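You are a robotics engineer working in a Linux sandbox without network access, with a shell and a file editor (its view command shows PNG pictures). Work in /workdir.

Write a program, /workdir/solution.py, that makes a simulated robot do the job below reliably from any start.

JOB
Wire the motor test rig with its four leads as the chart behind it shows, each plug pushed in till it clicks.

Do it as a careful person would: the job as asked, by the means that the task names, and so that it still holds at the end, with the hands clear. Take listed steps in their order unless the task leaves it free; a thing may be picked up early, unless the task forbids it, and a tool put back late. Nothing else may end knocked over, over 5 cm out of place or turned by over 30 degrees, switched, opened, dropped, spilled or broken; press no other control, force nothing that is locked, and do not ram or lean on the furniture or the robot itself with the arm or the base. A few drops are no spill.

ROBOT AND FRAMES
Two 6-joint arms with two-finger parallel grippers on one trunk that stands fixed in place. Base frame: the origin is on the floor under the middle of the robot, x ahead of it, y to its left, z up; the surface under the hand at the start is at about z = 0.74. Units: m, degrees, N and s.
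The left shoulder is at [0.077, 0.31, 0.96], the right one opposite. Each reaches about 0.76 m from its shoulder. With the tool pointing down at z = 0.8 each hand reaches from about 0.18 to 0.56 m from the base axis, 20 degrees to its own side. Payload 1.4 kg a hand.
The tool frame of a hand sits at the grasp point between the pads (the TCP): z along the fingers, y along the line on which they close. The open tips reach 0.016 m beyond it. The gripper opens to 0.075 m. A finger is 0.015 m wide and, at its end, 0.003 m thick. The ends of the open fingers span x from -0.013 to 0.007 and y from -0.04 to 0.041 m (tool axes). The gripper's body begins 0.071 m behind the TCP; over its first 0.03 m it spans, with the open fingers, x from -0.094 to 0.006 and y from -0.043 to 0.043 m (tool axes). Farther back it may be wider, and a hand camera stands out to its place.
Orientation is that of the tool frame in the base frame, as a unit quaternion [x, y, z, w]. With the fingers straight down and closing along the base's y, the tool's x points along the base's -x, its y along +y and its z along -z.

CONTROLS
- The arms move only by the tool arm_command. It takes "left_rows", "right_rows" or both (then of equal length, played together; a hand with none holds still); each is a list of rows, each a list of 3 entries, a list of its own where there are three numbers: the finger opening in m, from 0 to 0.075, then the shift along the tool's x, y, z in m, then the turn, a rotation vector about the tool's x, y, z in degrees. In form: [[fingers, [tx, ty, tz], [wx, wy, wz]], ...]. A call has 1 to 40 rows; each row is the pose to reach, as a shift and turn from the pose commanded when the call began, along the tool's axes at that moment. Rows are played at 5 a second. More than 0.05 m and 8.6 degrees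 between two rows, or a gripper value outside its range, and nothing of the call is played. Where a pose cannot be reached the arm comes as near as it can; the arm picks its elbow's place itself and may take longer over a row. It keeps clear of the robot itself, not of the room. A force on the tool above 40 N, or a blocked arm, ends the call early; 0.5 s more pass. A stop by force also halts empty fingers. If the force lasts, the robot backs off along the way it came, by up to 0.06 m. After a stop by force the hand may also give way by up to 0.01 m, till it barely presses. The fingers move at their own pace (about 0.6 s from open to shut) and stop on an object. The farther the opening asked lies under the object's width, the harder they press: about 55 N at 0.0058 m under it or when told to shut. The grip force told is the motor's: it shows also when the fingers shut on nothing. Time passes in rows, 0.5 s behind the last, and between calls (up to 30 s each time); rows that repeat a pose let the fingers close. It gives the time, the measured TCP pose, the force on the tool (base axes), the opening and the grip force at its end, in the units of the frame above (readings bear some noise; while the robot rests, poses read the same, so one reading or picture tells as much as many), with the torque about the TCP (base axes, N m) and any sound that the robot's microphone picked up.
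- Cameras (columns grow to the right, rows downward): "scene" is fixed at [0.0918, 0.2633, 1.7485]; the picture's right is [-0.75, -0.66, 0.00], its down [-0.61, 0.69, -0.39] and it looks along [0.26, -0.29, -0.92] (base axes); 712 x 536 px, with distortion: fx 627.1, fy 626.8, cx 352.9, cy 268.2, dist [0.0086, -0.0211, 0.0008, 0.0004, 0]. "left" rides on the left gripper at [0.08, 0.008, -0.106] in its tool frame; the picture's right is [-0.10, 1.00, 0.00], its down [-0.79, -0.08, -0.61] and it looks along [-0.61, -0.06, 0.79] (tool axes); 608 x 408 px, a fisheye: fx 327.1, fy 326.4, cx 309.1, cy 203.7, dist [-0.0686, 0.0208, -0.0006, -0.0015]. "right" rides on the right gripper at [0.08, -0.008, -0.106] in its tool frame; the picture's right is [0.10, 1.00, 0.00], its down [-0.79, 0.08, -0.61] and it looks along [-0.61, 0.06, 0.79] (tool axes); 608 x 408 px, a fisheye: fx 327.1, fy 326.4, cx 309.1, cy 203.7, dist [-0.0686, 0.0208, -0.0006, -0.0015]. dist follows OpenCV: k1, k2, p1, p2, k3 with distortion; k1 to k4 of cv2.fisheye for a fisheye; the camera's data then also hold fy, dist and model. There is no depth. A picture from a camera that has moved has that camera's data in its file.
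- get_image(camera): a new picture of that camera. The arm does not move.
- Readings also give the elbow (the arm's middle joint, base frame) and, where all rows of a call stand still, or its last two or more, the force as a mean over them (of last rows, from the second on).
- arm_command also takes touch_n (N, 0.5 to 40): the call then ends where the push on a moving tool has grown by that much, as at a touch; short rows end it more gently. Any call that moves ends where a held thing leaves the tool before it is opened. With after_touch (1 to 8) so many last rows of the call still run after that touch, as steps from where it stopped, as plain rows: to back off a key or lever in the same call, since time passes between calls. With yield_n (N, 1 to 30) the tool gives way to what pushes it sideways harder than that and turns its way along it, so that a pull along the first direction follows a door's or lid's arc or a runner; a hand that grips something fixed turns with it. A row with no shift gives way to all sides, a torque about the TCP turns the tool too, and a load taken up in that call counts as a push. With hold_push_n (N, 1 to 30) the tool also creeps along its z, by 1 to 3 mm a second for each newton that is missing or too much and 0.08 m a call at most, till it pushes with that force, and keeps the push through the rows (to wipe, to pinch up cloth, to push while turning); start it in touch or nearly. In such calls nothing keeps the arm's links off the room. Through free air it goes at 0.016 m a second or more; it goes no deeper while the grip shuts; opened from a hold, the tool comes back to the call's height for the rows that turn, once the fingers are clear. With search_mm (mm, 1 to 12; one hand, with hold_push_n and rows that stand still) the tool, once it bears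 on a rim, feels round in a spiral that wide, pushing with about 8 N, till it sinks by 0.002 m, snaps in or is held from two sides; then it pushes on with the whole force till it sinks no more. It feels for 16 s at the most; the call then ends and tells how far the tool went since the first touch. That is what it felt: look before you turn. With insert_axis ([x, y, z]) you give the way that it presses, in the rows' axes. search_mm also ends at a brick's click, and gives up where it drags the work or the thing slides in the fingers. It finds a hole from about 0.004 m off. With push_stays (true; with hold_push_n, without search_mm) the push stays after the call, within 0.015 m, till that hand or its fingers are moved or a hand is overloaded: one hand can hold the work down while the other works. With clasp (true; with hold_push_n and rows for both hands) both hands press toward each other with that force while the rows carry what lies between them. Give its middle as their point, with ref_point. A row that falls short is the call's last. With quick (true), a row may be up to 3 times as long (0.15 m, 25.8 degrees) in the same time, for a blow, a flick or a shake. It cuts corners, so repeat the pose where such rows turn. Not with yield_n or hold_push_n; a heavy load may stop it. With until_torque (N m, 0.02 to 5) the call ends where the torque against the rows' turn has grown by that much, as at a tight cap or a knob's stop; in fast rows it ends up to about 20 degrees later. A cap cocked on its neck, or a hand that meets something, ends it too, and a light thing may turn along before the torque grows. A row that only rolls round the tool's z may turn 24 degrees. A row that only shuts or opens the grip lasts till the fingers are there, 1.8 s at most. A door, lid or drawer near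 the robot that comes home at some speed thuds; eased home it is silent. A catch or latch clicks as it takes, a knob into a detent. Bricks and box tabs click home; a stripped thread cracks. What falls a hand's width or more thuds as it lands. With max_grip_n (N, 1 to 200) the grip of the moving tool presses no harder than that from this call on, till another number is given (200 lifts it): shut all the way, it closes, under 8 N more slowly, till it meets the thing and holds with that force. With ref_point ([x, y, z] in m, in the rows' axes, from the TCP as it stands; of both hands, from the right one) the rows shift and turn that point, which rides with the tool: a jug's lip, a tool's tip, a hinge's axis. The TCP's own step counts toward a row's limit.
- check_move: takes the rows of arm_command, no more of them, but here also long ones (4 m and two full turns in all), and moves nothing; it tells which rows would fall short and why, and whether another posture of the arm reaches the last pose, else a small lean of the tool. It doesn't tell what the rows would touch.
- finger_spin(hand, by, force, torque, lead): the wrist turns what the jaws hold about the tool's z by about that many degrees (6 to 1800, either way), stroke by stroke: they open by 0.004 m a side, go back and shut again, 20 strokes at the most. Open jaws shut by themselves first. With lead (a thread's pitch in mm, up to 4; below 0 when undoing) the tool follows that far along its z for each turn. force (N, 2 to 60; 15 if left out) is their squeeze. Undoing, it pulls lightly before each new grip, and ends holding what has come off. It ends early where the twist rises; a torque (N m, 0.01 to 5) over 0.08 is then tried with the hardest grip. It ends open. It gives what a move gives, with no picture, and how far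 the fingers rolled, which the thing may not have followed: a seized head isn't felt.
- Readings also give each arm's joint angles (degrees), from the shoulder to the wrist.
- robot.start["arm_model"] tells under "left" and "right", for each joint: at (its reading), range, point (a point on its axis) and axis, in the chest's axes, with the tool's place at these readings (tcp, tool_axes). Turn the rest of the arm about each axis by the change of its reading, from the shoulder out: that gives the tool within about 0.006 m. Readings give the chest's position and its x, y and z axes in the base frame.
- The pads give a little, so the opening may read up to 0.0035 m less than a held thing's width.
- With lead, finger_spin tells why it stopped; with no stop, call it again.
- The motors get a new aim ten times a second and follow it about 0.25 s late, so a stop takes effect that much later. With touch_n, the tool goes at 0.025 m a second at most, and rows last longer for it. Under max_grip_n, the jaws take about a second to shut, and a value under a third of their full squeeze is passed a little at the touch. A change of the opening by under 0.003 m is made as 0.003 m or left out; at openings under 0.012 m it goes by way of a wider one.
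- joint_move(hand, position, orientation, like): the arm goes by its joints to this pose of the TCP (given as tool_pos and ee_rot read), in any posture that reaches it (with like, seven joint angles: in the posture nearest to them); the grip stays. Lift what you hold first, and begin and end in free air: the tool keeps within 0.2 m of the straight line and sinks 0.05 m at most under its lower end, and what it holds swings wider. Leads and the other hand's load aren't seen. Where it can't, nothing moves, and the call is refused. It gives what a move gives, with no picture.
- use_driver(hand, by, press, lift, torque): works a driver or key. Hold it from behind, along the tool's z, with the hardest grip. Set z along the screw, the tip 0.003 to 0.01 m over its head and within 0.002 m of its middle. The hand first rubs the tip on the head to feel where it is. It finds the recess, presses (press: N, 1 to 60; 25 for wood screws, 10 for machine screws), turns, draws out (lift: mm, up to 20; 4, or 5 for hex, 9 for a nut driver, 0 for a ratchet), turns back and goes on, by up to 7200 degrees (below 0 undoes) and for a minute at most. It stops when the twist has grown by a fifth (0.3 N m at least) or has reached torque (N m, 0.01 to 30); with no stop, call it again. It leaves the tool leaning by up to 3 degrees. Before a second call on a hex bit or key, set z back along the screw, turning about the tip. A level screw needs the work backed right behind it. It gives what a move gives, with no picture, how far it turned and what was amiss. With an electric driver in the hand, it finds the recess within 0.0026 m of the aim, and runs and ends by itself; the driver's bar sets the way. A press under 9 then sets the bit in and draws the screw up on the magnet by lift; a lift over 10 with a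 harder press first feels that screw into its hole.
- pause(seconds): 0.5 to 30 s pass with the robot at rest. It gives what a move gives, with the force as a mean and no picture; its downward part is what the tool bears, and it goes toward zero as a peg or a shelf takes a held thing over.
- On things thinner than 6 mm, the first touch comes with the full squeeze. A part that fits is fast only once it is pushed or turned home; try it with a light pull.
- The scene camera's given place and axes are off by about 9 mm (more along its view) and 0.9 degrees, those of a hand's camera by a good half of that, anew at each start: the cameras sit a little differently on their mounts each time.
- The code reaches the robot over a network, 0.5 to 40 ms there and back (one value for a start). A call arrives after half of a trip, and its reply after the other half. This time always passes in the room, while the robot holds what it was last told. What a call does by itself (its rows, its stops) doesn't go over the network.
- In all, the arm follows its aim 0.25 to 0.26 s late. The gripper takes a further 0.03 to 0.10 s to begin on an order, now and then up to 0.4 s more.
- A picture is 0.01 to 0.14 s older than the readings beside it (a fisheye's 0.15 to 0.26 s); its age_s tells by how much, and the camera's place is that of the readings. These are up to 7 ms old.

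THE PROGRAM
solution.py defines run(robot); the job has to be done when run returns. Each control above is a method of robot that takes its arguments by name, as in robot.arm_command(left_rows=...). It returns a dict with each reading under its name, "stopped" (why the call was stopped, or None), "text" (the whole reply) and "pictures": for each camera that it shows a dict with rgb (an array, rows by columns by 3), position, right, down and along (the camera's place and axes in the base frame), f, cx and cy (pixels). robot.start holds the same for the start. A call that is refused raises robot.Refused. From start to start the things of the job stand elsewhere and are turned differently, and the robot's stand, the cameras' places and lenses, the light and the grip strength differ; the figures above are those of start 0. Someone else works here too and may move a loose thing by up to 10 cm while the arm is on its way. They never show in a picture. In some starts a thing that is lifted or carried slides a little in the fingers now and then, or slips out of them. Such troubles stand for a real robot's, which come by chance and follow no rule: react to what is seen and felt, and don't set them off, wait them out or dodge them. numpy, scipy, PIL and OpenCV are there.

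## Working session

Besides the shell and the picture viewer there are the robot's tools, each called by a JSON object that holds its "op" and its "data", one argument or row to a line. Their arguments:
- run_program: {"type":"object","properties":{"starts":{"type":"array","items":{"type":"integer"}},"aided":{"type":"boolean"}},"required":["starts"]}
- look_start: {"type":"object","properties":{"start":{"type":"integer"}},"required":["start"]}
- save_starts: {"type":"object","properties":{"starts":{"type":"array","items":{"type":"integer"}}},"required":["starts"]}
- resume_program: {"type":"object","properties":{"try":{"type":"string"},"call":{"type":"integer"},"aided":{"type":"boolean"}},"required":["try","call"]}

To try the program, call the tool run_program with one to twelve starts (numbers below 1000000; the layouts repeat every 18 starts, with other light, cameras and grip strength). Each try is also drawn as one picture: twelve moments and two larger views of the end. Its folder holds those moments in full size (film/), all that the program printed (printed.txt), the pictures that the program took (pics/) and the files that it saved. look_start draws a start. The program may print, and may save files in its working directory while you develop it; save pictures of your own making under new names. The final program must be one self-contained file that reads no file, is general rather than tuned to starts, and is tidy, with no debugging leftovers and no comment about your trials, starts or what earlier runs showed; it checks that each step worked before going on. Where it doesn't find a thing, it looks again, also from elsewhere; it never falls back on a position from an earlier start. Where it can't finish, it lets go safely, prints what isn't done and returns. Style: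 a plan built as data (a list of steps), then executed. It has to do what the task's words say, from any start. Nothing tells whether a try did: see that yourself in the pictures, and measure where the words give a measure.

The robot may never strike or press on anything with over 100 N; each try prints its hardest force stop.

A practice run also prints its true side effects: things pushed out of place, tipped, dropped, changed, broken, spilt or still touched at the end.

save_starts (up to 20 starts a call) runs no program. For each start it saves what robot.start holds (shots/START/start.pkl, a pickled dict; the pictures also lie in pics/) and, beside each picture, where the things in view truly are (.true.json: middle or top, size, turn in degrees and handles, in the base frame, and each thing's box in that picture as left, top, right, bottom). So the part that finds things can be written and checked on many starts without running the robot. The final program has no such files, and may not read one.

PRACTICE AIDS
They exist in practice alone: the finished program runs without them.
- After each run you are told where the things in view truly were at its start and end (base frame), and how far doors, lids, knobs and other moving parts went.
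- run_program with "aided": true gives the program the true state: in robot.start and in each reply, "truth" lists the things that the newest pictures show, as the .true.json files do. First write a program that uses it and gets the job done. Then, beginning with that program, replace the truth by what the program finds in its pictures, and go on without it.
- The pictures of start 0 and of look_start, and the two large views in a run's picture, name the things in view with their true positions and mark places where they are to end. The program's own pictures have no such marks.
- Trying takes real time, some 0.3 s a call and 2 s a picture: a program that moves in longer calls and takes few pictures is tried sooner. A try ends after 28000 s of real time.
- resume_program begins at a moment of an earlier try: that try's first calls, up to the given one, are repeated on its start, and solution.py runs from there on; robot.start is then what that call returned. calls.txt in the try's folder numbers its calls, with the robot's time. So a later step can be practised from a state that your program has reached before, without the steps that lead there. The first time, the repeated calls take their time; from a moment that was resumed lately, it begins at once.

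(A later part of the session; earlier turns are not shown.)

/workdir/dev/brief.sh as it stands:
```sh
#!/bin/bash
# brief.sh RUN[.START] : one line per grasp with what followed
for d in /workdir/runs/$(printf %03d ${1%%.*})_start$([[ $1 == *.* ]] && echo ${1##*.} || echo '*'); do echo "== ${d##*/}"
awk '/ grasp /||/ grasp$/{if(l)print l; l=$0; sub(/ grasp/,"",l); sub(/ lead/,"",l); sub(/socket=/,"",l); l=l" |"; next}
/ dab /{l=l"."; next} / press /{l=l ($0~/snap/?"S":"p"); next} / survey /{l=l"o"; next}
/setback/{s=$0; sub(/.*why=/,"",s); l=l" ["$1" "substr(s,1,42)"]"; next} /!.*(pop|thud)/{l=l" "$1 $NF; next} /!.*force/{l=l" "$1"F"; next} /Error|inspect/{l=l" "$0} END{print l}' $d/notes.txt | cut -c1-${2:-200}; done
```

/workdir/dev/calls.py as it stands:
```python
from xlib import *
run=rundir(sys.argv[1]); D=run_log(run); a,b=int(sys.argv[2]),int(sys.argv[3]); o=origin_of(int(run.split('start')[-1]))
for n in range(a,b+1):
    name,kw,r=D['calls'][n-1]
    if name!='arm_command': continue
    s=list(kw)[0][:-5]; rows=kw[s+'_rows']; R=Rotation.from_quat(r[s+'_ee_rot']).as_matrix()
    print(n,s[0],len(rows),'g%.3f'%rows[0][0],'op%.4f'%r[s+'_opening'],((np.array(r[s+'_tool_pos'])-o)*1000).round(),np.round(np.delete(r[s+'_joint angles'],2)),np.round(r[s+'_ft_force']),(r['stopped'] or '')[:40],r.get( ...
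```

```bash
cd /workdir/dev; ./brief.sh 31.57 230; for s in 91 59 67 47; do ./brief.sh 31.$s 200 | grep -e "==" -e "\[" -e "p\.\+p"; done
```

```text
== 031_start57
oooo
14 power right at(-74,-213,-17) H25/-20 op41 as0 enNone c0.96 to(-73,-231,-10) room |o
32 power right at(-57,-156,-3) H25/-20 op41 as0 enNone c0.92 to(-70,-169,-2) room |oo
51 motor left at(-45,142,15) H44/-24 op41 as0 enNone c0.75 STAND IN |.p....p....p..p...p....p....p..p....p....p...p...p...p [199 the plug didn't go into STAND IN]o
207 motor left at(-75,73,-42) H25/-20 op41 as0 enNone c1.47 TANGLE to(-101,-19,-34) STAND IN | !215Fo
224 motor right at(-99,-23,-35) H38/-24 op34 as0 enNone c0.28 STAND IN |....pSpooooooooo
276 DRIVER MOTOR |ooooooooo
298 DRIVER MOTOR |
298 supply left at(-18,142,-32) H38/-24 op41 as0 enNone c0.17 TANGLE SUPPLY OUT |..pSpo
328 supply left at(-64,87,-37) H32/-23 op41 as0 enNone c0.57 METER IN |.pSpo
354 signal left at(-20,21,-40) H25/-44 op22 as-4 en-28 c2.12 TANGLE to(-173,7,-95) THROTTLE OUT | [372 the fingers don't hold the plug as they sh]o
376 signal left at(-29,23,-38) H32/-23 op26 as-4 en-16 c0.71 TANGLE THROTTLE OUT | [391 something keeps the fingers from getting d]oo
397 signal left at(-22,34,-40) H25/-100 op21 as0 en28 c2.24 TANGLE to(-171,3,-93) THROTTLE OUT | [412 the fingers don't hold the plug as they sh]oo
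418 signal left at(-23,32,-39) H25/-70 op21 as0 en52 c2.38 TANGLE to(-171,3,-93) THROTTLE OUT | [434 something keeps the fingers from getting d]oo
440 signal left at(-23,31,-39) H25/-44 op22 as-4 en-32 c2.38 TANGLE to(-171,3,-93) DRIVER SIGNAL | [456 something keeps the fingers from getting d]oo
462 signal left at(-27,45,-45) H25/-70 op28 as0 en32 c2.25 TANGLE to(-171,3,-93) DRIVER SIGNAL | !471pop [473 the fingers don't hold the plug as they sh]oooooo 488 inspect gaps=-0.3 -1.0 1000.0oo
493 signal left at(-25,45,-46) H38/-24 op32 as0 enNone c1.47 DRIVER SIGNAL | [504 the fingers don't hold the plug as they sh]oo
510 signal left at(-47,14,-63) H44/-24 op32 as0 enNone c1.12 TANGLE DRIVER SIGNAL |..pSpo
538 signal left at(-37,86,19) H38/-24 op32 as0 enNone c0.11 THROTTLE OUT |.pSpo
567 power left at(-70,-167,-3) H38/-24 op41 as0 en8 c0.14 TANGLE METER OUT |.pSpo
599 power left at(-130,-139,-72) H38/-24 op41 as0 enNone c0.19 DRIVER POWER |.pSpoooooo 636 inspect gaps=0.1 -0.4 -0.8 -1.1 -0.1 -0.3ooooooooo
658 DRIVER MOTOR |ooooooooo
680 DRIVER MOTOR |
680 supply left at(-83,60,-44) H32/-23 op41 as0 enNone c0.21 LOOP METER IN |..pSpoooooo 721 inspect gaps=0.1 -0.8 -0.9 -1.3 -0.4 -0.2 -0.4ooooooooo
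743 DRIVER MOTOR |ooooooooo
765 DRIVER MOTOR |
== 031_start91
64 motor right at(-172,-43,77) H32/-23 op41 as0 enNone c0.98 DRIVER MOTOR |....p....pSpo
109 supply left at(-65,81,25) H38/-24 op34 as0 enNone c0.18 TANGLE SUPPLY OUT | [121 the plug has swung round in the fingers]o
258 power right at(-82,-162,15) H32/-23 op34 as0 en0 c0.44 LOOP METER OUT |....p..pSpo
== 031_start59
76 motor right at(-114,-58,58) H38/-24 op29 as0 enNone c1.07 DRIVER MOTOR | [89 the plug has swung round in the fingers]o
277 power left at(-76,-183,-59) H44/-24 op41 as0 en-8 c0.26 LOOP DRIVER POWER | [293 the plug has swung round in the fingers]o
302 power right at(-76,-187,-57) H38/-24 op41 as0 en0 c0.26 LOOP DRIVER POWER | [317 a cord is caught between the fingers]o
== 031_start67
60 motor right at(-122,-58,65) H32/-23 op41 as0 enNone c1.70 DRIVER MOTOR |...p..pSpo
133 supply left at(-70,71,-46) H32/-23 op41 as0 enNone c0.19 METER IN | [143 the left arm was stopped]o
148 supply left at(-37,83,-32) H38/-24 op41 as0 enNone c0.09 METER IN |.pppppppp.pSpo
256 power right at(-81,-164,5) H32/-23 op41 as0 en0 c0.27 LOOP METER OUT |....p..pSpo
== 031_start47
28 motor right at(-136,140,-5) H32/-23 op41 as0 enNone c0.82 TANGLE STAND IN | !37F [38 the fingers don't hold the plug as they sh]o
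214 power right at(-70,-172,-8) H32/-23 op41 as0 en0 c0.24 LOOP METER OUT |....p..pSpo
```

```bash
cd /workdir/dev; awk '$1>=51 && $1<=135' /workdir/runs/031_start57/notes.txt | cut -c1-150 | head -48; python calls.py 31.57 64 84 | cut -c1-170; python show.py 31.57 "[51,68,72,207,224,254,276,354,760]" full
```

```text
51 survey m11 mot(-61,198,15) mot(-45,142,15) pow(-69,-166,-2) sup(-65,39,34) sig(-69,-80,-9) sig(-56,-25,-9) sup(-96,86,31) pow(-77,-228,-4)
51 grasp motor lead left at(-45,142,15) H44/-24 op41 as0 enNone c0.75 socket=STAND IN
53 lying m12 moved[1.9 0.6 0.1] [ 0.5  0.2 -0.8] tool[ 0.9  1.9 -0.2] [-11.9   5.9  62.3] T[ 0.5 -0.5 -0.9] -0 90 sh0.97
57 lying m8 moved[ 0.5  0.4 -0.1] [-0.5  0.2  0.5] tool[0.4 0.2 0.2] [-2.4  2.1 12.1] T[-0.1 -0.4 -0.4] -0 90 sh0.88
59 lying m9 moved[ 0.  -0.2  0.3] [0.  0.  0.1] tool[ 0.1  0.5 -0.2] [-2.   0.8 -0.6] T[-0.  -0.4 -0.3] 0 90 sh0.87
60 grip opening=0.0198
63 held m17 share=0.869 hidden=0 moved[-0.6 -0.6  0.3] [-0.4  0.1 -0.8] T[-0.4  0.2 -3.1] -0 89
65 dry at[-0.3  0.3 -0.4] [-11.2  -2.8   0.8]
67 dab at[ 0.2 -0.2 -0.1] [ 0.2  0.2 -0.1] offset[0. 0.] miss[ 0.2 -0.1] m14 T[ 0.2 -0.3 -3.4] -0 100
69 press force=[15, 0, 0] heard= [ 0.5 -0.  -0.2] [-9.9  0.5 -1. ] m14 T[ 0.1 -0.1 -3.3] -0 100
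71 held m13 share=0.879 hidden=0 moved[-0.9 -1.   0.1] [ 0.1 -0.  -0.7] T[-1.1  0.2 -3.9] -0 100
73 dab at[ 0.1 -0.6  0.2] [ 0.2 -0.6  1.6] offset[0. 0.] miss[-0.6  1.7] m14 T[ 0.2  0.8 -3.8] 0 100
75 dab at[ 0.2 -0.6  0.2] [ 0.6  0.6 -1.3] offset[0. 0.] miss[ 0.6 -1.2] m13 T[ 0.6 -0.  -2.7] 0 100
77 dab at[ 0.1 -0.5  0.3] [ 0.5  1.8 -0.4] offset[0. 0.] miss[ 1.9 -0.3] m13 T[ 0.5  0.2 -3.8] 0 100
79 dab at[ 0.6 -0.3  0. ] [ 0.5  0.2 -0.7] offset[0. 0.] miss[ 0.2 -0.6] m14 T[ 0.5  0.6 -3.1] 0 100
81 press force=[15, 0, 0] heard= [ 0.7 -0.2  0. ] [-9.2  0.2 -1.1] m14 T[ 0.8  0.6 -2.5] 0 100
83 held m13 share=0.91 hidden=0 moved[-0.9 -0.9  0.1] [ 0.1  0.  -0.8] T[-1.3  0.2 -3.2] -0 99
85 dab at[ 0.1 -0.6  0.2] [-0.  -2.3  1. ] offset[ 0.  -0.8] miss[-2.3  1.9] m14 T[-0.   0.1 -3.4] 0 100
87 dab at[ 0.2 -0.5  0.2] [ 0.1  0.8 -3. ] offset[ 0.  -0.8] miss[ 0.9 -2.1] m13 T[-0.9  0.2 -3.4] 0 100
89 dab at[ 0.8 -0.1 -0. ] [-0.1  0.9 -2.2] offset[ 0.  -0.8] miss[ 0.9 -1.4] m14 T[-0.1  0.3 -2.5] -0 100
91 dab at[ 0.3 -0.3  0.1] [-0.3  0.2 -2. ] offset[ 0.  -0.8] miss[ 0.2 -1.1] m13 T[-0.3  0.6 -3.3] 0 100
93 press force=[15, 0, 0] heard= [ 0.7 -0.1 -0.1] [-10.1   0.3  -2.5] m14 T[-0.1  0.7 -2.8] -0 100
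95 held m12 share=0.9 hidden=0 moved[-1.  -0.9  0.1] [ 0.1  0.1 -0.8] T[-2.7 -0.8 -3.2] -0 99
97 dab at[ 0.1 -0.4  0. ] [-0.  -2.2  4. ] offset[0.  0.8] miss[-2.2  3.3] m15 T[-0.   0.2 -3.4] 0 100
99 dab at[ 0.5 -0.2 -0. ] [-0.4  0.4  1.2] offset[0.  0.8] miss[0.4 0.4] m14 T[-0.4  0.8 -3.2] -0 100
101 press force=[15, 0, 0] heard= [ 0.6 -0.1 -0.1] [-10.5   0.4   0.9] m14 T[-0.5  0.8 -3.4] -0 100
103 held m13 share=0.939 hidden=0 moved[-1.1 -1.   0.1] [ 0.2 -0.  -0.8] T[-0.3 -0.4 -3.4] -0 99
105 dab at[-0.  -0.6  0.3] [0.3 0.2 2.6] offset[0.8 0. ] miss[-0.5  2.7] m14 T[ 0.3  0.6 -2.8] 0 100
107 dab at[ 0.4 -0.4  0.2] [ 0.   1.9 -1.9] offset[0.8 0. ] miss[ 1.1 -1.8] m13 T[ 0.   0.2 -3.3] 0 100
109 dab at[ 0.3 -0.3  0.3] [ 0.3  1.4 -0.6] offset[0.8 0. ] miss[ 0.6 -0.5] m13 T[ 0.3 -0.3 -2.9] 0 100
111 press force=[15, 0, 0] heard= [ 0.6 -0.1  0.1] [-9.6  1.5 -1.1] m13 T[ 0.4 -0.2 -3.4] 0 100
113 held m13 share=0.89 hidden=0 moved[-1.1 -1.  -0.2] [ 0.3 -0.2 -0.8] T[-0.8  0.1 -3.8] -0 99
115 dab at[-0.  -0.5  0.1] [ 0.5 -2.4  2.1] offset[-0.8  0. ] miss[-1.6  2.2] m14 T[ 0.5 -0.  -3.3] 0 100
117 dab at[ 0.2 -0.3  0.1] [ 0.2 -0.9 -1.2] offset[-0.8  0. ] miss[-0.1 -1.2] m14 T[ 0.2 -0.5 -2.6] 0 100
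119 dab at[ 0.2 -0.3  0.2] [ 0.   0.2 -1.5] offset[-0.8  0. ] miss[ 1.1 -1.4] m13 T[ 0.  -0.4 -2.9] 0 100
121 dab at[ 0.4 -0.2  0.1] [ 0.2 -0.8 -0.9] offset[-0.8  0. ] miss[ 0.  -0.9] m14 T[ 0.2  0.6 -3.3] 0 100
123 press force=[15, 0, 0] heard= [ 0.7 -0.   0. ] [-9.8 -0.6 -1.7] m14 T[ 0.2 -0.2 -3. ] 0 100
125 held m12 share=0.93 hidden=0 moved[-0.9 -1.  -0.2] [ 0.3 -0.2 -0.8] T[-2.3 -0.5 -3. ] 0 99
127 dab at[ 0.1 -0.4  0.3] [-0.2 -0.9  3.3] offset[0. 0.] miss[-0.8  3.4] m15 T[-0.2  0.5 -3.1] -1 100
129 dab at[ 0.3 -0.1  0.1] [-0.2  1.3 -0.5] offset[0. 0.] miss[ 1.3 -0.5] m13 T[-0.2 -0.3 -2.8] 0 100
131 dab at[ 0.  -0.2  0.1] [-0.1 -0.6 -1.5] offset[0. 0.] miss[-0.6 -1.4] m13 T[-0.1 -0.2 -2.8] 0 100
133 dab at[ 0.2 -0.   0.1] [-0.1 -0.2 -1.2] offset[0. 0.] miss[-0.1 -1.2] m13 T[-0.1  0.2 -3.5] 0 100
135 press force=[15, 0, 0] heard= [ 0.6  0.  -0.1] [-10.    0.2  -1.7] m13 T[-0.   0.6 -3. ] -0 100
64 l 14 g0.000 op0.0198 [ -47. -211.   58.] [ 54.  65.  60.  17. 133.  43.] [-8. 12.  2.]  
66 l 13 g0.000 op0.0198 [ -35. -207.   55.] [ 53.  66.  57.  17. 133.  42.] [-9. 11.  2.]  
68 l 10 g0.000 op0.0198 [ -35. -207.   55.] [ 53.  67.  56.  17. 133.  42.] [-8.  7.  2.]  
70 l 6 g0.000 op0.0198 [ -49. -205.   50.] [ 54.  65.  61.  16. 134.  43.] [  7. -10.  -3.]  
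72 l 13 g0.000 op0.0198 [ -36. -209.   58.] [ 53.  67.  56.  18. 134.  43.] [-9. 12.  3.]  
74 l 13 g0.000 op0.0198 [ -35. -207.   54.] [ 53.  67.  56.  18. 134.  42.] [-9. 11.  2.]  
76 l 13 g0.000 op0.0198 [ -35. -206.   55.] [ 53.  67.  56.  18. 134.  43.] [-9. 11.  2.]  
78 l 13 g0.000 op0.0198 [ -35. -208.   55.] [ 53.  67.  55.  19. 134.  42.] [-9. 12.  2.]  
80 l 10 g0.000 op0.0198 [ -35. -208.   54.] [ 53.  68.  54.  19. 134.  42.] [-9. 13.  2.]  
82 l 6 g0.000 op0.0198 [ -49. -206.   47.] [ 54.  66.  58.  18. 134.  43.] [  8. -11.  -4.]  
84 l 13 g0.000 op0.0198 [ -35. -210.   56.] [ 53.  67.  55.  18. 134.  42.] [-10.  13.   2.]  
```

View /workdir/view/a.png

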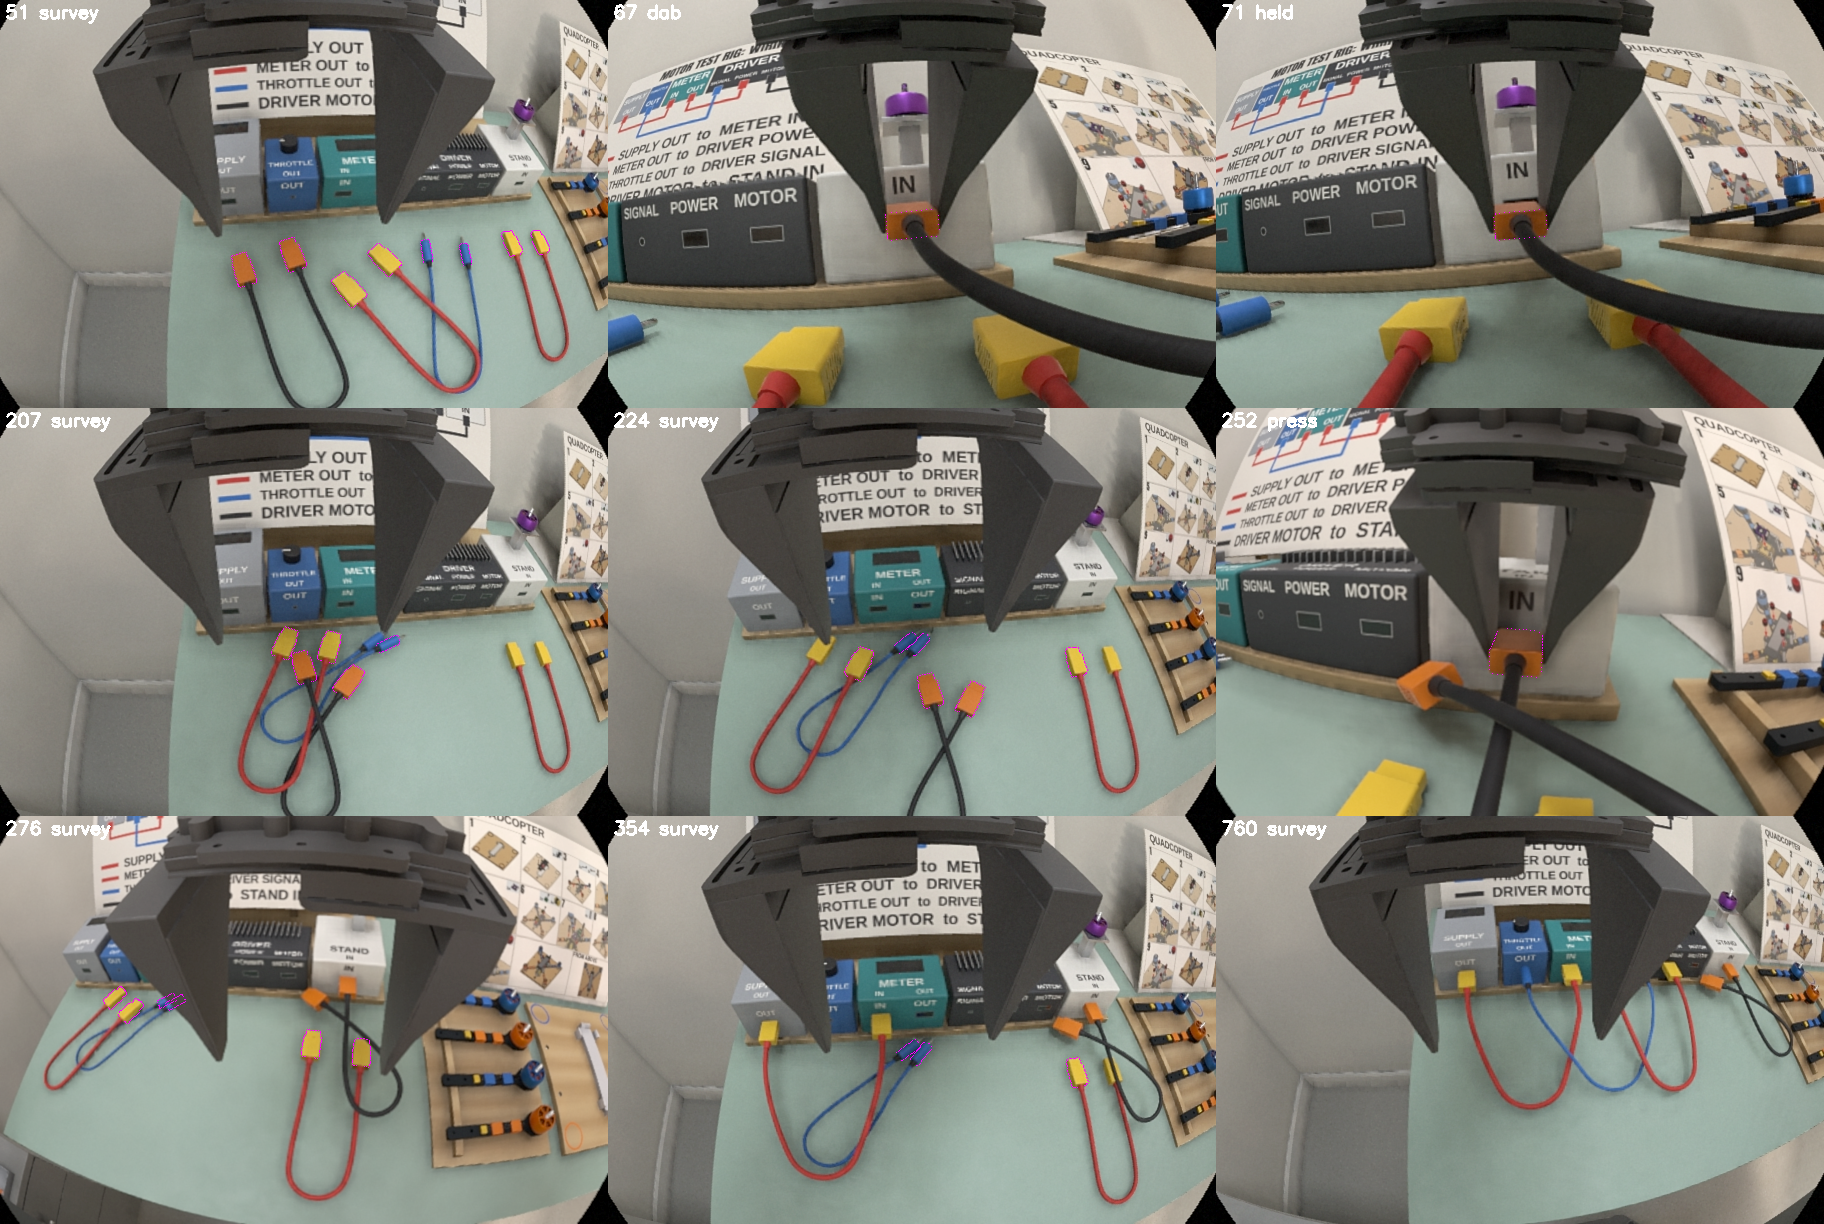

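```bash
cd /workdir/dev; wc -l p[0-9]*.py; cat p0_head.py p5_zconsts.py; cat p9_job.py
```

```text
  184 p0_head.py
   35 p1_rigdata.py
  130 p2_rig.py
  145 p3_solids.py
  237 p4_plugs.py
   56 p5_kin.py
   10 p5_zconsts.py
  277 p6_arm.py
  138 p7_table.py
  220 p8_grasps.py
  422 p9_job.py
 1854 total
import re
from dataclasses import dataclass, replace
from functools import lru_cache
from itertools import product

import cv2
import numpy as np
from scipy.linalg import block_diag
from scipy.optimize import linear_sum_assignment
from scipy.sparse import csr_matrix
from scipy.sparse.csgraph import dijkstra
from scipy.spatial import ConvexHull
from scipy.spatial.transform import Rotation


# ---------------------------------------------------------------- poses

def pose(rotation=None, position=(0, 0, 0)):
    out = np.eye(4)
    if rotation is not None:
        out[:3, :3] = rotation
    out[:3, 3] = position
    return out


def turn(axes, degrees):
    return Rotation.from_euler(axes, degrees, degrees=True).as_matrix()


def shifted(a, x=0.0, y=0.0, z=0.0):
    return pose(a[:3, :3], a[:3, 3] + (x, y, z))


def hand_pose(position, pitch, heading=0.0):
    """The tool with its fingers down, leaning forward by `pitch` and then turned left by `heading`."""
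    return pose(turn("yz", (180 - pitch, heading)), position)


def heading_of(a):
    return np.degrees(np.arctan2(a[1, 0], a[0, 0]))


def inverse(a):
    return pose(a[:3, :3].T, -a[:3, :3].T @ a[:3, 3])


def apply(a, points):
    return np.asarray(points, float) @ a[:3, :3].T + a[:3, 3]


def rotation_of(vector):
    return cv2.Rodrigues(np.asarray(vector, float))[0]


def nudged(a, step):
    """The pose turned about its own origin by step[:3] and shifted by step[3:], in outer axes."""
    return pose(rotation_of(step[:3]) @ a[:3, :3], a[:3, 3] + step[3:])


def difference(a, b):
    """The step that nudges b into a."""
    return np.r_[Rotation.from_matrix(a[:3, :3] @ b[:3, :3].T).as_rotvec(), a[:3, 3] - b[:3, 3]]


def distance(a, b):
    return np.linalg.norm(a[:3, 3] - b[:3, 3])


def spread(degrees, metres):
    """The covariance of a step that is in doubt by so much."""
    return np.diag(np.r_[np.radians(degrees) * np.ones(3), metres * np.ones(3)] ** 2)


def unit(vectors):
    return vectors / (np.linalg.norm(vectors, axis=-1, keepdims=True) + 1e-12)


# ---------------------------------------------------------------- fitting

def fit(misfit, start, cover, tolerance, rounds=6):
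    """Robust Gauss-Newton. `misfit` gives rows of errors; the unknowns lie round zero with covariance `cover`."""
    basis = np.linalg.cholesky(cover)
    values = np.linalg.solve(basis, start)
    for _ in range(rounds):
        errors = misfit(basis @ values)
        weight = 1 / np.sqrt(1 + (errors ** 2).sum(-1, keepdims=True) / tolerance ** 2)
        slopes = np.array([((misfit(basis @ values + 1e-3 * probe) - errors) * weight).ravel() / 1e-3
                           for probe in basis.T])
        normal = slopes @ slopes.T + np.eye(len(values))
        values -= np.linalg.solve(normal, slopes @ (errors * weight).ravel() + values)
    return basis @ values, basis @ np.linalg.inv(normal) @ basis.T


def search(costs, cover, pull, tries=1500, rounds=70):
    """Differential evolution round zero for the step of least cost; `pull` is the cost of one standard deviation."""
    rng, basis = np.random.default_rng(0), np.linalg.cholesky(cover)

    def total(steps):
        return costs(steps @ basis.T) + pull * (steps ** 2).sum(1)

    steps = 1.2 * rng.normal(size=(tries, len(cover)))
    cost = total(steps)
    best = np.argsort(cost)[:60]
    steps, cost = steps[best], cost[best]
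    for _ in range(rounds):
        a, b = rng.integers(len(steps), size=(2, len(steps)))
        leaders = steps[np.argsort(cost)[rng.integers(10, size=len(steps))]]
        trials = steps + 0.5 * (leaders - steps) + 0.7 * (steps[a] - steps[b])
        trial_cost = total(trials)
        better = trial_cost < cost
        steps[better], cost[better] = trials[better], trial_cost[better]
    return basis @ steps[cost.argmin()], cost.min()


# ---------------------------------------------------------------- pictures

class View:
    """One picture. `pose` is the camera's place in the rig frame, once that is known."""

    def __init__(self, picture):
        self.rgb = np.ascontiguousarray(picture["rgb"]).astype(np.float32)
        self.grey = self.rgb.mean(axis=2)
        self.height, self.width = self.grey.shape
        self.fisheye = picture.get("model") == "fisheye"
        self.focal = np.array([picture["f"], picture.get("fy", picture["f"])])
        self.centre = np.array([picture["cx"], picture["cy"]])
        self.dist = np.array(picture["dist"], float)
        self.reported = pose(np.array([picture["right"], picture["down"], picture["along"]], float).T,
                             picture["position"])
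        self.pose, self.marks = None, []
        self.free = np.ones(self.grey.shape, bool)
        if self.fisheye:
            v, u = np.mgrid[:self.height, :self.width]
            self.free = np.hypot(u - self.centre[0], v - self.centre[1]) < 1.0 * self.focal[0]

    def pixels(self, local):
        """Pixels of points given in the camera's own axes."""
        k, flat = self.dist, local[..., :2]
        if self.fisheye:
            radius = np.hypot(flat[..., 0], flat[..., 1]) + 1e-12
            angle = np.minimum(np.arctan2(radius, local[..., 2]), 1.5)
            a2 = angle * angle
            scale = angle * (1 + a2 * (k[0] + a2 * (k[1] + a2 * (k[2] + a2 * k[3])))) / radius
        else:
            depth = np.maximum(local[..., 2], 1e-3)
            r2 = np.minimum((flat ** 2).sum(-1) / depth ** 2, 1.0)
            scale = (1 + r2 * (k[0] + r2 * k[1])) / depth
        return flat * scale[..., None] * self.focal + self.centre

    def project(self, points, camera=None):
        camera = self.pose if camera is None else camera
        return self.pixels((np.asarray(points, float) - camera[:3, 3]) @ camera[:3, :3])

    def rays(self, pixels):
        """Unit directions of pixels in the camera's own axes."""
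        matrix = np.array([[self.focal[0], 0, self.centre[0]], [0, self.focal[1], self.centre[1]], [0, 0, 1]])
        undistort = cv2.fisheye.undistortPoints if self.fisheye else cv2.undistortPoints
        flat = undistort(np.asarray(pixels, float).reshape(-1, 1, 2), matrix, self.dist).reshape(-1, 2)
        rays = np.c_[flat, np.ones(len(flat))]
        return rays / np.linalg.norm(rays, axis=1, keepdims=True)

    def on_level(self, pixels, level):
        """Where the pixels' rays meet the level plane at this height."""
        rays = self.rays(pixels) @ self.pose[:3, :3].T
        return self.pose[:3, 3] + rays * ((level - self.pose[2, 3]) / np.minimum(rays[:, 2], -1e-3))[:, None]

    def shows(self, pixels):
        """Which pixels lie in the picture and are not covered by the hand."""
        u, v = np.rint(pixels[..., 0]).astype(int), np.rint(pixels[..., 1]).astype(int)
        inside = (u >= 1) & (u < self.width - 1) & (v >= 1) & (v < self.height - 1)
        return inside & self.free[np.clip(v, 0, self.height - 1), np.clip(u, 0, self.width - 1)]


def sample(image, pixels):
    """The image's values at a two-dimensional array of pixels."""
    return cv2.remap(image, pixels.astype(np.float32), None, cv2.INTER_LINEAR, borderMode=cv2.BORDER_REPLICATE)


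def tones(rgb):
    """Red over green, blue over green and brightness, as logarithms: light and colour cast only shift them."""
    log = np.log(np.asarray(rgb, np.float32) + 12)
    return np.stack([log[..., 0] - log[..., 1], log[..., 2] - log[..., 1], log.mean(axis=-1)], axis=-1)


# Where the rig is first looked for, and how far off joints (degrees), rig and camera mount (radians, metres) may be.
BENCH = np.array([0.50, -0.02, 0.74])
DOUBTS = np.r_[1.5, 1.5, 1.5, 2.0, 2.0, 2.0, np.radians([0.3, 0.3, 1.5]), 0.03, 0.05, 0.004,
               np.radians([0.35, 0.35, 0.35]), 0.005, 0.005, 0.005]
STIFFNESS = np.radians([80, 80, 80, 10, 10, 10])  # N m a degree
EASY_POSTURE = np.array([-20.0, 35, 100, 30, 90, 0])
# How near to its ends a joint may go at all, and how near before that is awkward.
JOINT_STOPS, JOINT_MARGINS = np.array([2, 2, 12, 1.5, 2, 1.5]), np.array([4, 4, 16, 3, 4, 3])


# ---------------------------------------------------------------- handling a plug

EMPTY_LEVEL, CARRY_LEVEL, HANGING_LEVEL = 0.115, 0.09, 0.33
LOOP_EXIT = -0.04
WIDE_OPEN = 0.07
CLICKS = {"snap", "click"}
PROBE_FORCE = 15
# The pushes that seat a plug, as x, y and z; the later ones rock it.
SEATING_FORCES = [(26, 0, 0), (29, 0, 0), (31, 0, -3), (31, 0, 3), (32, 3, 0), (32, -3, 0)]
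# Where round the socket's seen middle the nose is tried, as y and z.
SEEK = 0.0008 * np.array([(0, 0), (0, 0), (0, -1), (0, 1), (1, 0), (-1, 0), (0, 0), (0, -2), (0, 2), (1, -1), (-1, 1),
                          (1, 1), (-1, -1)])


class Handling:
    """One plug's way from the table into a socket, or to a better place on the table."""

    def __init__(self, grasp):
        self.grasp, self.arm, self.plug, self.kind = grasp, grasp.arm, grasp.plug, grasp.plug.kind
        self.taken = self.held = None  # the plug's pose in the tool frame: as it was gripped, and as last seen

    @property
    def place(self):
        return self.arm.tool @ self.held

    def tool_for(self, place):
        return place @ inverse(self.held)

    def see_lying(self, least=0.3):
        """Look at the plug on the table again; tells whether it is there. It may have been nudged since."""
        arm, view = self.arm, self.arm.look()
        found = arm.find_plug(view, self.kind, max(least, 0.6))
        if not found:
            doubt = arm.cover[18:, 18:]
            arm.watch(self.plug.pose, doubt + spread((2, 2, 5), (0.002, 0.004, 0.001)))
            found = arm.find_plug(view, self.kind, least)
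            if not found:
                arm.watch(self.plug.pose, doubt)
        note("lying", view=view, camera=arm.camera_for(arm.errors), kind=self.kind, place=arm.plug_for(arm.errors), moved=(arm.plug_for(arm.errors), self.plug.pose), tool=(arm.tool, self.grasp.tool(arm.plug_for(arm.errors))))
        self.plug.pose = arm.plug_for(arm.errors)
        return found

    def see_held(self):
        self.check_grip()
        view = self.arm.look()
        self.taken, self.held, share = find_held(view, self.arm.mount, self.kind, self.taken, self.arm.opening)
        note("held", view=view, kind=self.kind, place=self.place, share=share, hidden=hidden_share(view, self.kind, self.place), moved=(self.place, self.arm.tool @ self.taken), hand=self.arm.opening, held=self.held, mount=self.arm.mount)
        if not self.kind.round and hidden_share(view, self.kind, self.place) > 0.15:
            raise Setback("a cord is caught between the fingers")
        if share < 0.45:
            raise Setback("the plug doesn't sit well in the fingers")
        if self.grasp.target is None and not 24 < np.degrees(np.arcsin(self.held[2, 0])) < 60:
            raise Setback("the plug has swung round in the fingers")

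    def check_grip(self):
        width = self.grasp.hold.width(self.kind)
        if not width - (0.0036 if self.grasp.hold.on_body else 0.006) < self.arm.opening < width + 0.0015:
            raise Setback("the fingers don't hold the plug as they should")

    def above(self, height, aside=0.0):
        return shifted(self.grasp.tool(self.plug.pose), y=aside, z=height)

    def approach(self):
        """Bring the open fingers just over the plug, brushing aside any cord that hangs there."""
        arm, grasp = self.arm, self.grasp
        arm.grip = grasp.opening
        arm.travel(self.above(0.07), EMPTY_LEVEL)
        arm.watch(self.plug.pose, self.plug.doubt + spread(2, 0.0015))
        if grasp.entry is None:
            if not self.see_lying():
                raise Setback("the plug isn't where it was seen")
            arm.follow([self.above(0.016)], pace=0.014)
        else:
            self.see_lying(least=0.8)
            arm.grip = NEARLY_SHUT
            arm.follow([self.above(0.06, grasp.entry)] * 3 + [self.above(0.013, grasp.entry)], pace=0.012, rest=2)
            arm.settle(self.above(0.013, grasp.entry), 0.005)
            arm.follow([self.above(0.013)], pace=0.006, rest=1, free=False)
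            arm.fingers(grasp.opening)
        arm.settle(self.above(0.015 if grasp.entry is None else 0.012), 0.002)
        if not self.see_lying() and grasp.hold.on_body:
            raise Setback("the plug isn't where it was seen")

    def straddle(self):
        """Lower the fingers on both sides of the plug."""
        arm, aim = self.arm, np.zeros(3)
        for tolerance in (0.0025, 0.0035, 0.005):
            arm.follow([shifted(self.above(0), *aim)], pace=0.006, free=False)
            self.see_lying()
            miss = arm.tool[:3, 3] - self.above(0)[:3, 3]
            if max(abs(miss @ self.plug.pose[:3, 0]), miss[2]) < tolerance:
                return
            aim -= 0.7 * np.clip(miss, -0.003, 0.003)
            arm.follow([shifted(arm.tool, z=max(0, 0.013 - miss[2])), shifted(self.above(0.014), *aim)], pace=0.01, rest=2)
        raise Setback("something keeps the fingers from getting down beside the plug")

    def take(self):
        arm, hold = self.arm, self.grasp.hold
        self.approach()
        self.straddle()
        middle = apply(inverse(arm.tool) @ self.plug.pose, (hold.along, 0, 0)) * (1, 0, 1)
        along = unit(self.plug.pose[:3, 0] @ arm.tool[:3, :3] * (1, 0, 1))
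        across = np.array([0, -1 if hold.backward else 1, 0])
        self.taken = self.held = pose(np.c_[along, across, np.cross(along, across)], middle - hold.along * along)
        arm.fingers(0.0)
        note("grip", opening=arm.opening)
        self.check_grip()

    def lift(self):
        """Draw the plug up and back, out from under whatever lies across its nose.

        Out of a hanging loop it goes forward and well up instead, so that the loop slides off along the cord.
        """
        arm, step = self.arm, -0.022 * self.plug.pose[:2, 0]
        if self.grasp.in_loop:
            step = (np.clip(LOOP_EXIT - self.plug.pose[0, 3], 0, 0.015), 0)
        elif arm.strain(shifted(arm.tool, *step, 0.018)) > 0.6:
            step = (0, 0)
        arm.follow([shifted(arm.tool, z=0.006), shifted(arm.tool, *step, 0.018), shifted(arm.tool, *step, 0.035)], pace=0.012)
        self.check_grip()
        if self.grasp.entry is not None and self.grasp.target is None:
            self.see_held()
        if self.grasp.in_loop:
            ahead = np.clip(LOOP_EXIT - self.place[0, 3], 0, 0.07)
            arm.follow([shifted(arm.tool, x=ahead, z=0.03), shifted(arm.tool, x=ahead, z=0.07)], pace=0.015, rest=1)

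    def lay_down(self, place):
        self.arm.travel(shifted(self.tool_for(place), z=0.02), CARRY_LEVEL - 0.03, 0.02)
        self.check_grip()
        self.arm.look()
        self.arm.follow([self.tool_for(place)], pace=0.008, free=False)
        self.plug.pose = self.place
        self.let_go(0.025)

    def let_go(self, room=0.013):
        self.arm.fingers(max(self.grasp.hold.width(self.kind) + room, self.arm.grip))
        self.held = None
        self.arm.follow([shifted(self.arm.tool, x=-0.006, z=0.05)], pace=0.015, rest=1)

    def carry(self, place):
        """The farther the way, the higher it leads, so that the trailing end hops over what lies between.

        A lead that may be hooked into another is first drawn straight up till it hangs free.
        """
        arm, goal = self.arm, self.tool_for(place)
        level = np.clip(distance(goal, arm.tool) - 0.13, CARRY_LEVEL, 0.22)
        if self.grasp.entangled:
            arm.follow([shifted(arm.tool, z=HANGING_LEVEL - arm.tool[2, 3])], pace=0.02)
        arm.travel(goal, level, 0.02)

    def plug_in(self, socket):
        """Feel for the socket with light dabs of the nose, then push the plug in till it clicks."""
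        arm, nose = self.arm, self.kind.nose[0]
        mouth = shifted(socket_pose(socket), x=-nose)
        # In front of a module of its own colour a plug doesn't show; raised, it has the white chart behind it.
        front = next(module[3] for module in MODULES if module[1] < SOCKETS[socket] < module[0])
        rise = 0.085 if likeness(np.array(front), self.kind.hue) > 0.5 else 0.0
        self.carry(shifted(mouth, x=-0.022, z=rise))
        self.see_held()
        if rise:
            arm.follow([self.tool_for(shifted(mouth, x=-0.022))], pace=0.02)
            arm.look()
        arm.dab(self.tool_for(shifted(mouth, x=-0.007)), free=True)
        arm.look()
        aim = -0.5 * self.miss(socket)
        note("dry", at=(self.place, mouth))
        for offset in SEEK:
            for _ in range(4):
                arm.dab(self.tool_for(shifted(mouth, 0.002, *(aim + offset))))
                self.check_grip()
                view = arm.look()  # only for notes
                miss = self.miss(socket) - offset
                note("dab", at=(self.place, mouth), offset=offset, miss=miss, view=view, kind=self.kind, place=self.place, hand=arm.opening)
                aim -= 0.6 * np.clip(miss, -0.002, 0.002)
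                if np.abs(miss).max() < 0.0009:
                    break
            touched = self.place[0, 3]
            if self.press((PROBE_FORCE, 0, 0)):
                return
            if self.place[0, 3] > min(touched + 0.0015, 0.003 - nose):
                if self.push_home(socket):
                    return
                self.press((-12, 0, 0))
            else:
                self.touches_face()
            clear = shifted(arm.tool, x=min(0, -0.014 - nose - self.place[0, 3]))
            arm.follow([clear, shifted(clear, z=rise)], pace=0.01, free=False)
            self.see_held()
            if rise:
                arm.follow([clear], pace=0.02)
        raise Setback(f"the plug didn't go into {socket}")

    def miss(self, socket):
        return (apply(self.place, (self.kind.nose[0], 0, 0)) - socket_pose(socket)[:3, 3])[1:]

    def push_home(self, socket):
        """Push ever harder on a plug whose nose is in the socket, leaning against any drift that would jam it."""
        lean = np.zeros(3)
        for force in SEATING_FORCES:
            drift = self.miss(socket) - (0, 0.0004)
            lean[1:] = np.clip(lean[1:] - 2500 * (drift - np.clip(drift, -0.0005, 0.0005)), -7, 7)
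            if self.press(lean + force):
                self.press(lean + SEATING_FORCES[0])
                return True
        return False

    def press(self, force):
        """Push on the plug where it is; tells whether it clicked."""
        tip = apply(self.place, (self.kind.nose[0], 0, 0))
        self.arm.heard -= CLICKS
        self.arm.push(self.tool_for(pose(None, tip + (0.002 - self.kind.nose[0], 0, 0))), self.held[:3, 3], force)
        self.check_grip()
        view = self.arm.look()  # only for notes
        note("press", force=np.round(force).astype(int).tolist(), heard="snap" * bool(self.arm.heard & CLICKS), place=self.place, view=view, kind=self.kind, hand=self.arm.opening)
        return bool(self.arm.heard & CLICKS)

    def touches_face(self):
        """The nose rests on the rig's front: that tells how far the plug is from the camera."""
        ray = unit(self.held[:3, 3] - self.arm.mount[:3, 3])
        gap = np.clip(-self.kind.nose[0] - self.place[0, 3], -0.001, 0.004)
        self.taken = pose(self.taken[:3, :3], self.taken[:3, 3] + ray * gap)

    def give_up(self, origin):
        """Put back where it was taken whatever the hand still holds, and lift the hand clear."""
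        arm = self.arm
        if self.held is not None and arm.opening > 0.004 and arm.tool[2, 3] > 0.03:
            arm.follow([shifted(arm.tool, x=min(0, -0.05 - arm.tool[0, 3]))], pace=0.01, free=False)
            self.lay_down(origin)
        else:
            self.let_go()


# ---------------------------------------------------------------- the job

LEADS = {"motor lead": BLACK, "supply lead": RED, "signal lead": BLUE, "power lead": RED}
CHART = {"motor lead": ("STAND IN", "DRIVER MOTOR"), "supply lead": ("SUPPLY OUT", "METER IN"),
         "signal lead": ("THROTTLE OUT", "DRIVER SIGNAL"), "power lead": ("METER OUT", "DRIVER POWER")}
LOOKOUTS = [(-0.15, 0.0), (-0.22, 0.05), (-0.12, -0.05), (-0.2, -0.1), (-0.2, 0.1)]
ATTEMPTS = 4
STANDS_OUT = 0.0019


class Job:
    def __init__(self, robot):
        self.heard = set()
        self.left, self.right = self.arms = [Arm(robot, side, self.heard) for side in ("left", "right")]
        self.table = Table(LEADS)
        self.parked, self.found, self.inspected = set(), set(), True

    def park(self, arm):
        if arm not in self.parked:
            arm.travel(inverse(arm.rig(arm.errors)) @ hand_pose((0.28, 0.45 * arm.outward, 0.99), 0), 0.2, 0.04)
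            self.parked.add(arm)

    def call_up(self, arm):
        self.park(self.left if arm is self.right else self.right)
        self.parked.discard(arm)

    @staticmethod
    def lookout(arm, x, y):
        """The nearest pose to this place from which an arm can look down on the table and the rig."""
        places = (hand_pose((x, y + step * arm.outward, 0.23), 0) for step in np.arange(0, 0.5, 0.02))
        return next((place for place in places if arm.strain(place) < 0.5), None)

    def look_down(self, arm, x, y, opening=WIDE_OPEN):
        self.call_up(arm)
        place = self.lookout(arm, x, y)
        if place is None:
            return None
        arm.grip = opening
        arm.travel(place, EMPTY_LEVEL, 0.04)
        view = arm.look(fingers=True)
        arm.knows_rig |= len(view.marks) >= 8
        if not arm.knows_rig:
            arm.forget_rig()
            return None
        self.table.take_in(view)
        note("survey", view=view, table=self.table)
        return view

    def handiest(self, y):
        return min(self.arms, key=lambda arm: 0.1 * (arm in self.parked) - y * arm.outward)

    def survey(self):
        """Find the rig with both hands' cameras, and the leads before it."""
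        for x, aside in LOOKOUTS:
            if self.found == set(KINDS) and all(arm.knows_rig for arm in self.arms):
                return
            for arm in (self.right, self.left):
                self.look_down(arm, x, aside + 0.13 * arm.outward, NEARLY_SHUT)
            for kind in set(KINDS) - self.found:
                if all(plug.fresh for plug in self.table.plugs if plug.kind is kind):
                    self.table.pair_up(kind)
                    self.found.add(kind)

    def find(self, plugs, socket):
        """Those of the plugs that can be seen now, looked for where they should be and then all over the table."""
        other_end = self.table.other_end(plugs[0])
        expected = min((plug.pose[1, 3] for plug in plugs), key=lambda y: abs(y - SOCKETS[socket]))
        if other_end not in plugs:
            expected = np.clip(expected, other_end.pose[1, 3] - 0.2, other_end.pose[1, 3] + 0.2)
        nearby = [(x, expected + aside) for x, aside in LOOKOUTS[:3]]
        for count, (x, y) in enumerate(nearby + list(product((-0.14, -0.22), (0.17, 0.0, -0.17)))):
            if (all if count < 2 else any)(plug.fresh for plug in plugs):
                break
            y = np.clip(y, -0.22, 0.22)
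            self.look_down(self.handiest(y), x, y, (WIDE_OPEN, NEARLY_SHUT)[count % 2])
        return [plug for plug in plugs if plug.fresh]

    @property
    def oriented(self):
        return [arm for arm in self.arms if arm.knows_rig]

    def loose(self, lead):
        return [plug for plug in self.table.plugs if plug.lead == lead and plug.kind in self.found]

    def make_room(self, lead, sockets):
        """Where a loop from these sockets will hang over a lead, lay the lead's left plug midway between its strands."""
        middle = np.mean([SOCKETS[socket] for socket in sockets])
        for _ in range(4):
            if len(self.loose(lead)) < 2 or set(sockets) & set(self.table.seated):
                return
            move = room_making_move(self.find(self.loose(lead), sockets[0]), middle)
            if move is None:
                return
            plug, place = move
            grasps = carrying_grasps(self.oriented, Surroundings(self.table, plug), plug, [(0, place)])
            grasp = min(grasps, key=lambda grasp: grasp.cost, default=None)
            note("grasp", grasp=grasp, socket="room")
            if grasp is None or grasp.cost > HOPELESS:
                return
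            self.handle(grasp)

    def wire(self, lead, sockets):
        """Finish this lead, so that no loose end of it gets in the way of the next."""
        for socket in 2 * sockets:
            self.connect(lead, socket)

    def connect(self, lead, socket):
        """Put a loose end of this lead into the socket."""
        failed = []
        for _ in range(ATTEMPTS):
            if socket in self.table.seated or not self.loose(lead):
                return
            grasp = choose_grasp(self.oriented, self.table, self.find(self.loose(lead), socket), socket, failed)
            note("grasp", grasp=grasp, socket=socket)
            if grasp is None:
                return
            if not self.handle(grasp, socket):
                failed.append((grasp.plug, grasp.hold))
            if "pop" in self.heard:
                self.inspect()

    def handle(self, grasp, socket=None):
        """Take a plug and bring it where the grasp is meant to; tells whether that worked."""
        self.call_up(grasp.arm)
        self.table.disturbed()
        self.inspected = False
        handling = Handling(grasp)
        try:
            handling.take()
            if grasp.target is not None:
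                handling.lift()
                handling.lay_down(grasp.target)
                return True
            if socket in self.table.seated:
                handling.push_home(socket)
            else:
                handling.lift()
                handling.plug_in(socket)
            self.table.seat(grasp.plug, socket)
            handling.let_go()
            return True
        except Setback as setback:
            note("setback", why=setback)
            try:
                handling.give_up(grasp.plug.pose)
            except Setback:
                handling.let_go()
            return False

    def inspect(self):
        """Look at every socket that was filled. A plug that stands out is pushed home; one that is gone counts as loose."""
        if self.inspected:
            return
        self.heard.clear()
        readings = {socket: [] for socket in self.table.seated}
        for y, ((x, aside), opening) in product((0.13, -0.13), zip(LOOKOUTS, (WIDE_OPEN, NEARLY_SHUT, WIDE_OPEN))):
            view = self.look_down(self.handiest(y), x, y + aside, opening)
            for socket, plug in self.table.seated.items() if view else ():
                readings[socket].append(find_seated(view, plug.kind, socket_pose(socket)))
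        self.inspected = True
        note("inspect", gaps=" ".join(f"{np.median([g for g in v if g is not None and g < 1] or [1]) * 1000:.1f}" for k, v in readings.items()))
        for socket, gaps in readings.items():
            plug, seen = self.table.seated[socket], [gap for gap in gaps if gap not in (None, np.inf)]
            if not seen and np.inf in gaps:
                self.table.unseat(socket)
            elif seen and np.median(seen) > STANDS_OUT:
                plug.pose, plug.doubt = shifted(socket_pose(socket), x=-np.median(seen)), spread(2, 0.001)
                grasps = plugging_grasps(self.oriented, Surroundings(self.table, plug), plug, plug.pose, socket)
                self.handle(min(grasps, key=lambda grasp: grasp.cost), socket)

    def withdraw(self):
        for arm in self.arms:
            self.park(arm)


def run(robot):
    job = Job(robot)
    wiring = [(job.survey,), (job.make_room, "power lead", CHART["motor lead"]),
              *((job.wire, lead, sockets) for lead, sockets in CHART.items()), (job.inspect,)]
    plan = 3 * wiring + [(job.withdraw,)]
    for action, *details in plan:
        for _ in range(3):
            try:
                action(*details)
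                break
            except Setback as setback:
                print("Setback:", setback)
    for lead, sockets in CHART.items():
        for socket in set(sockets) - set(job.table.seated):
            print(f"Not done: the {lead} isn't in {socket}.")
```

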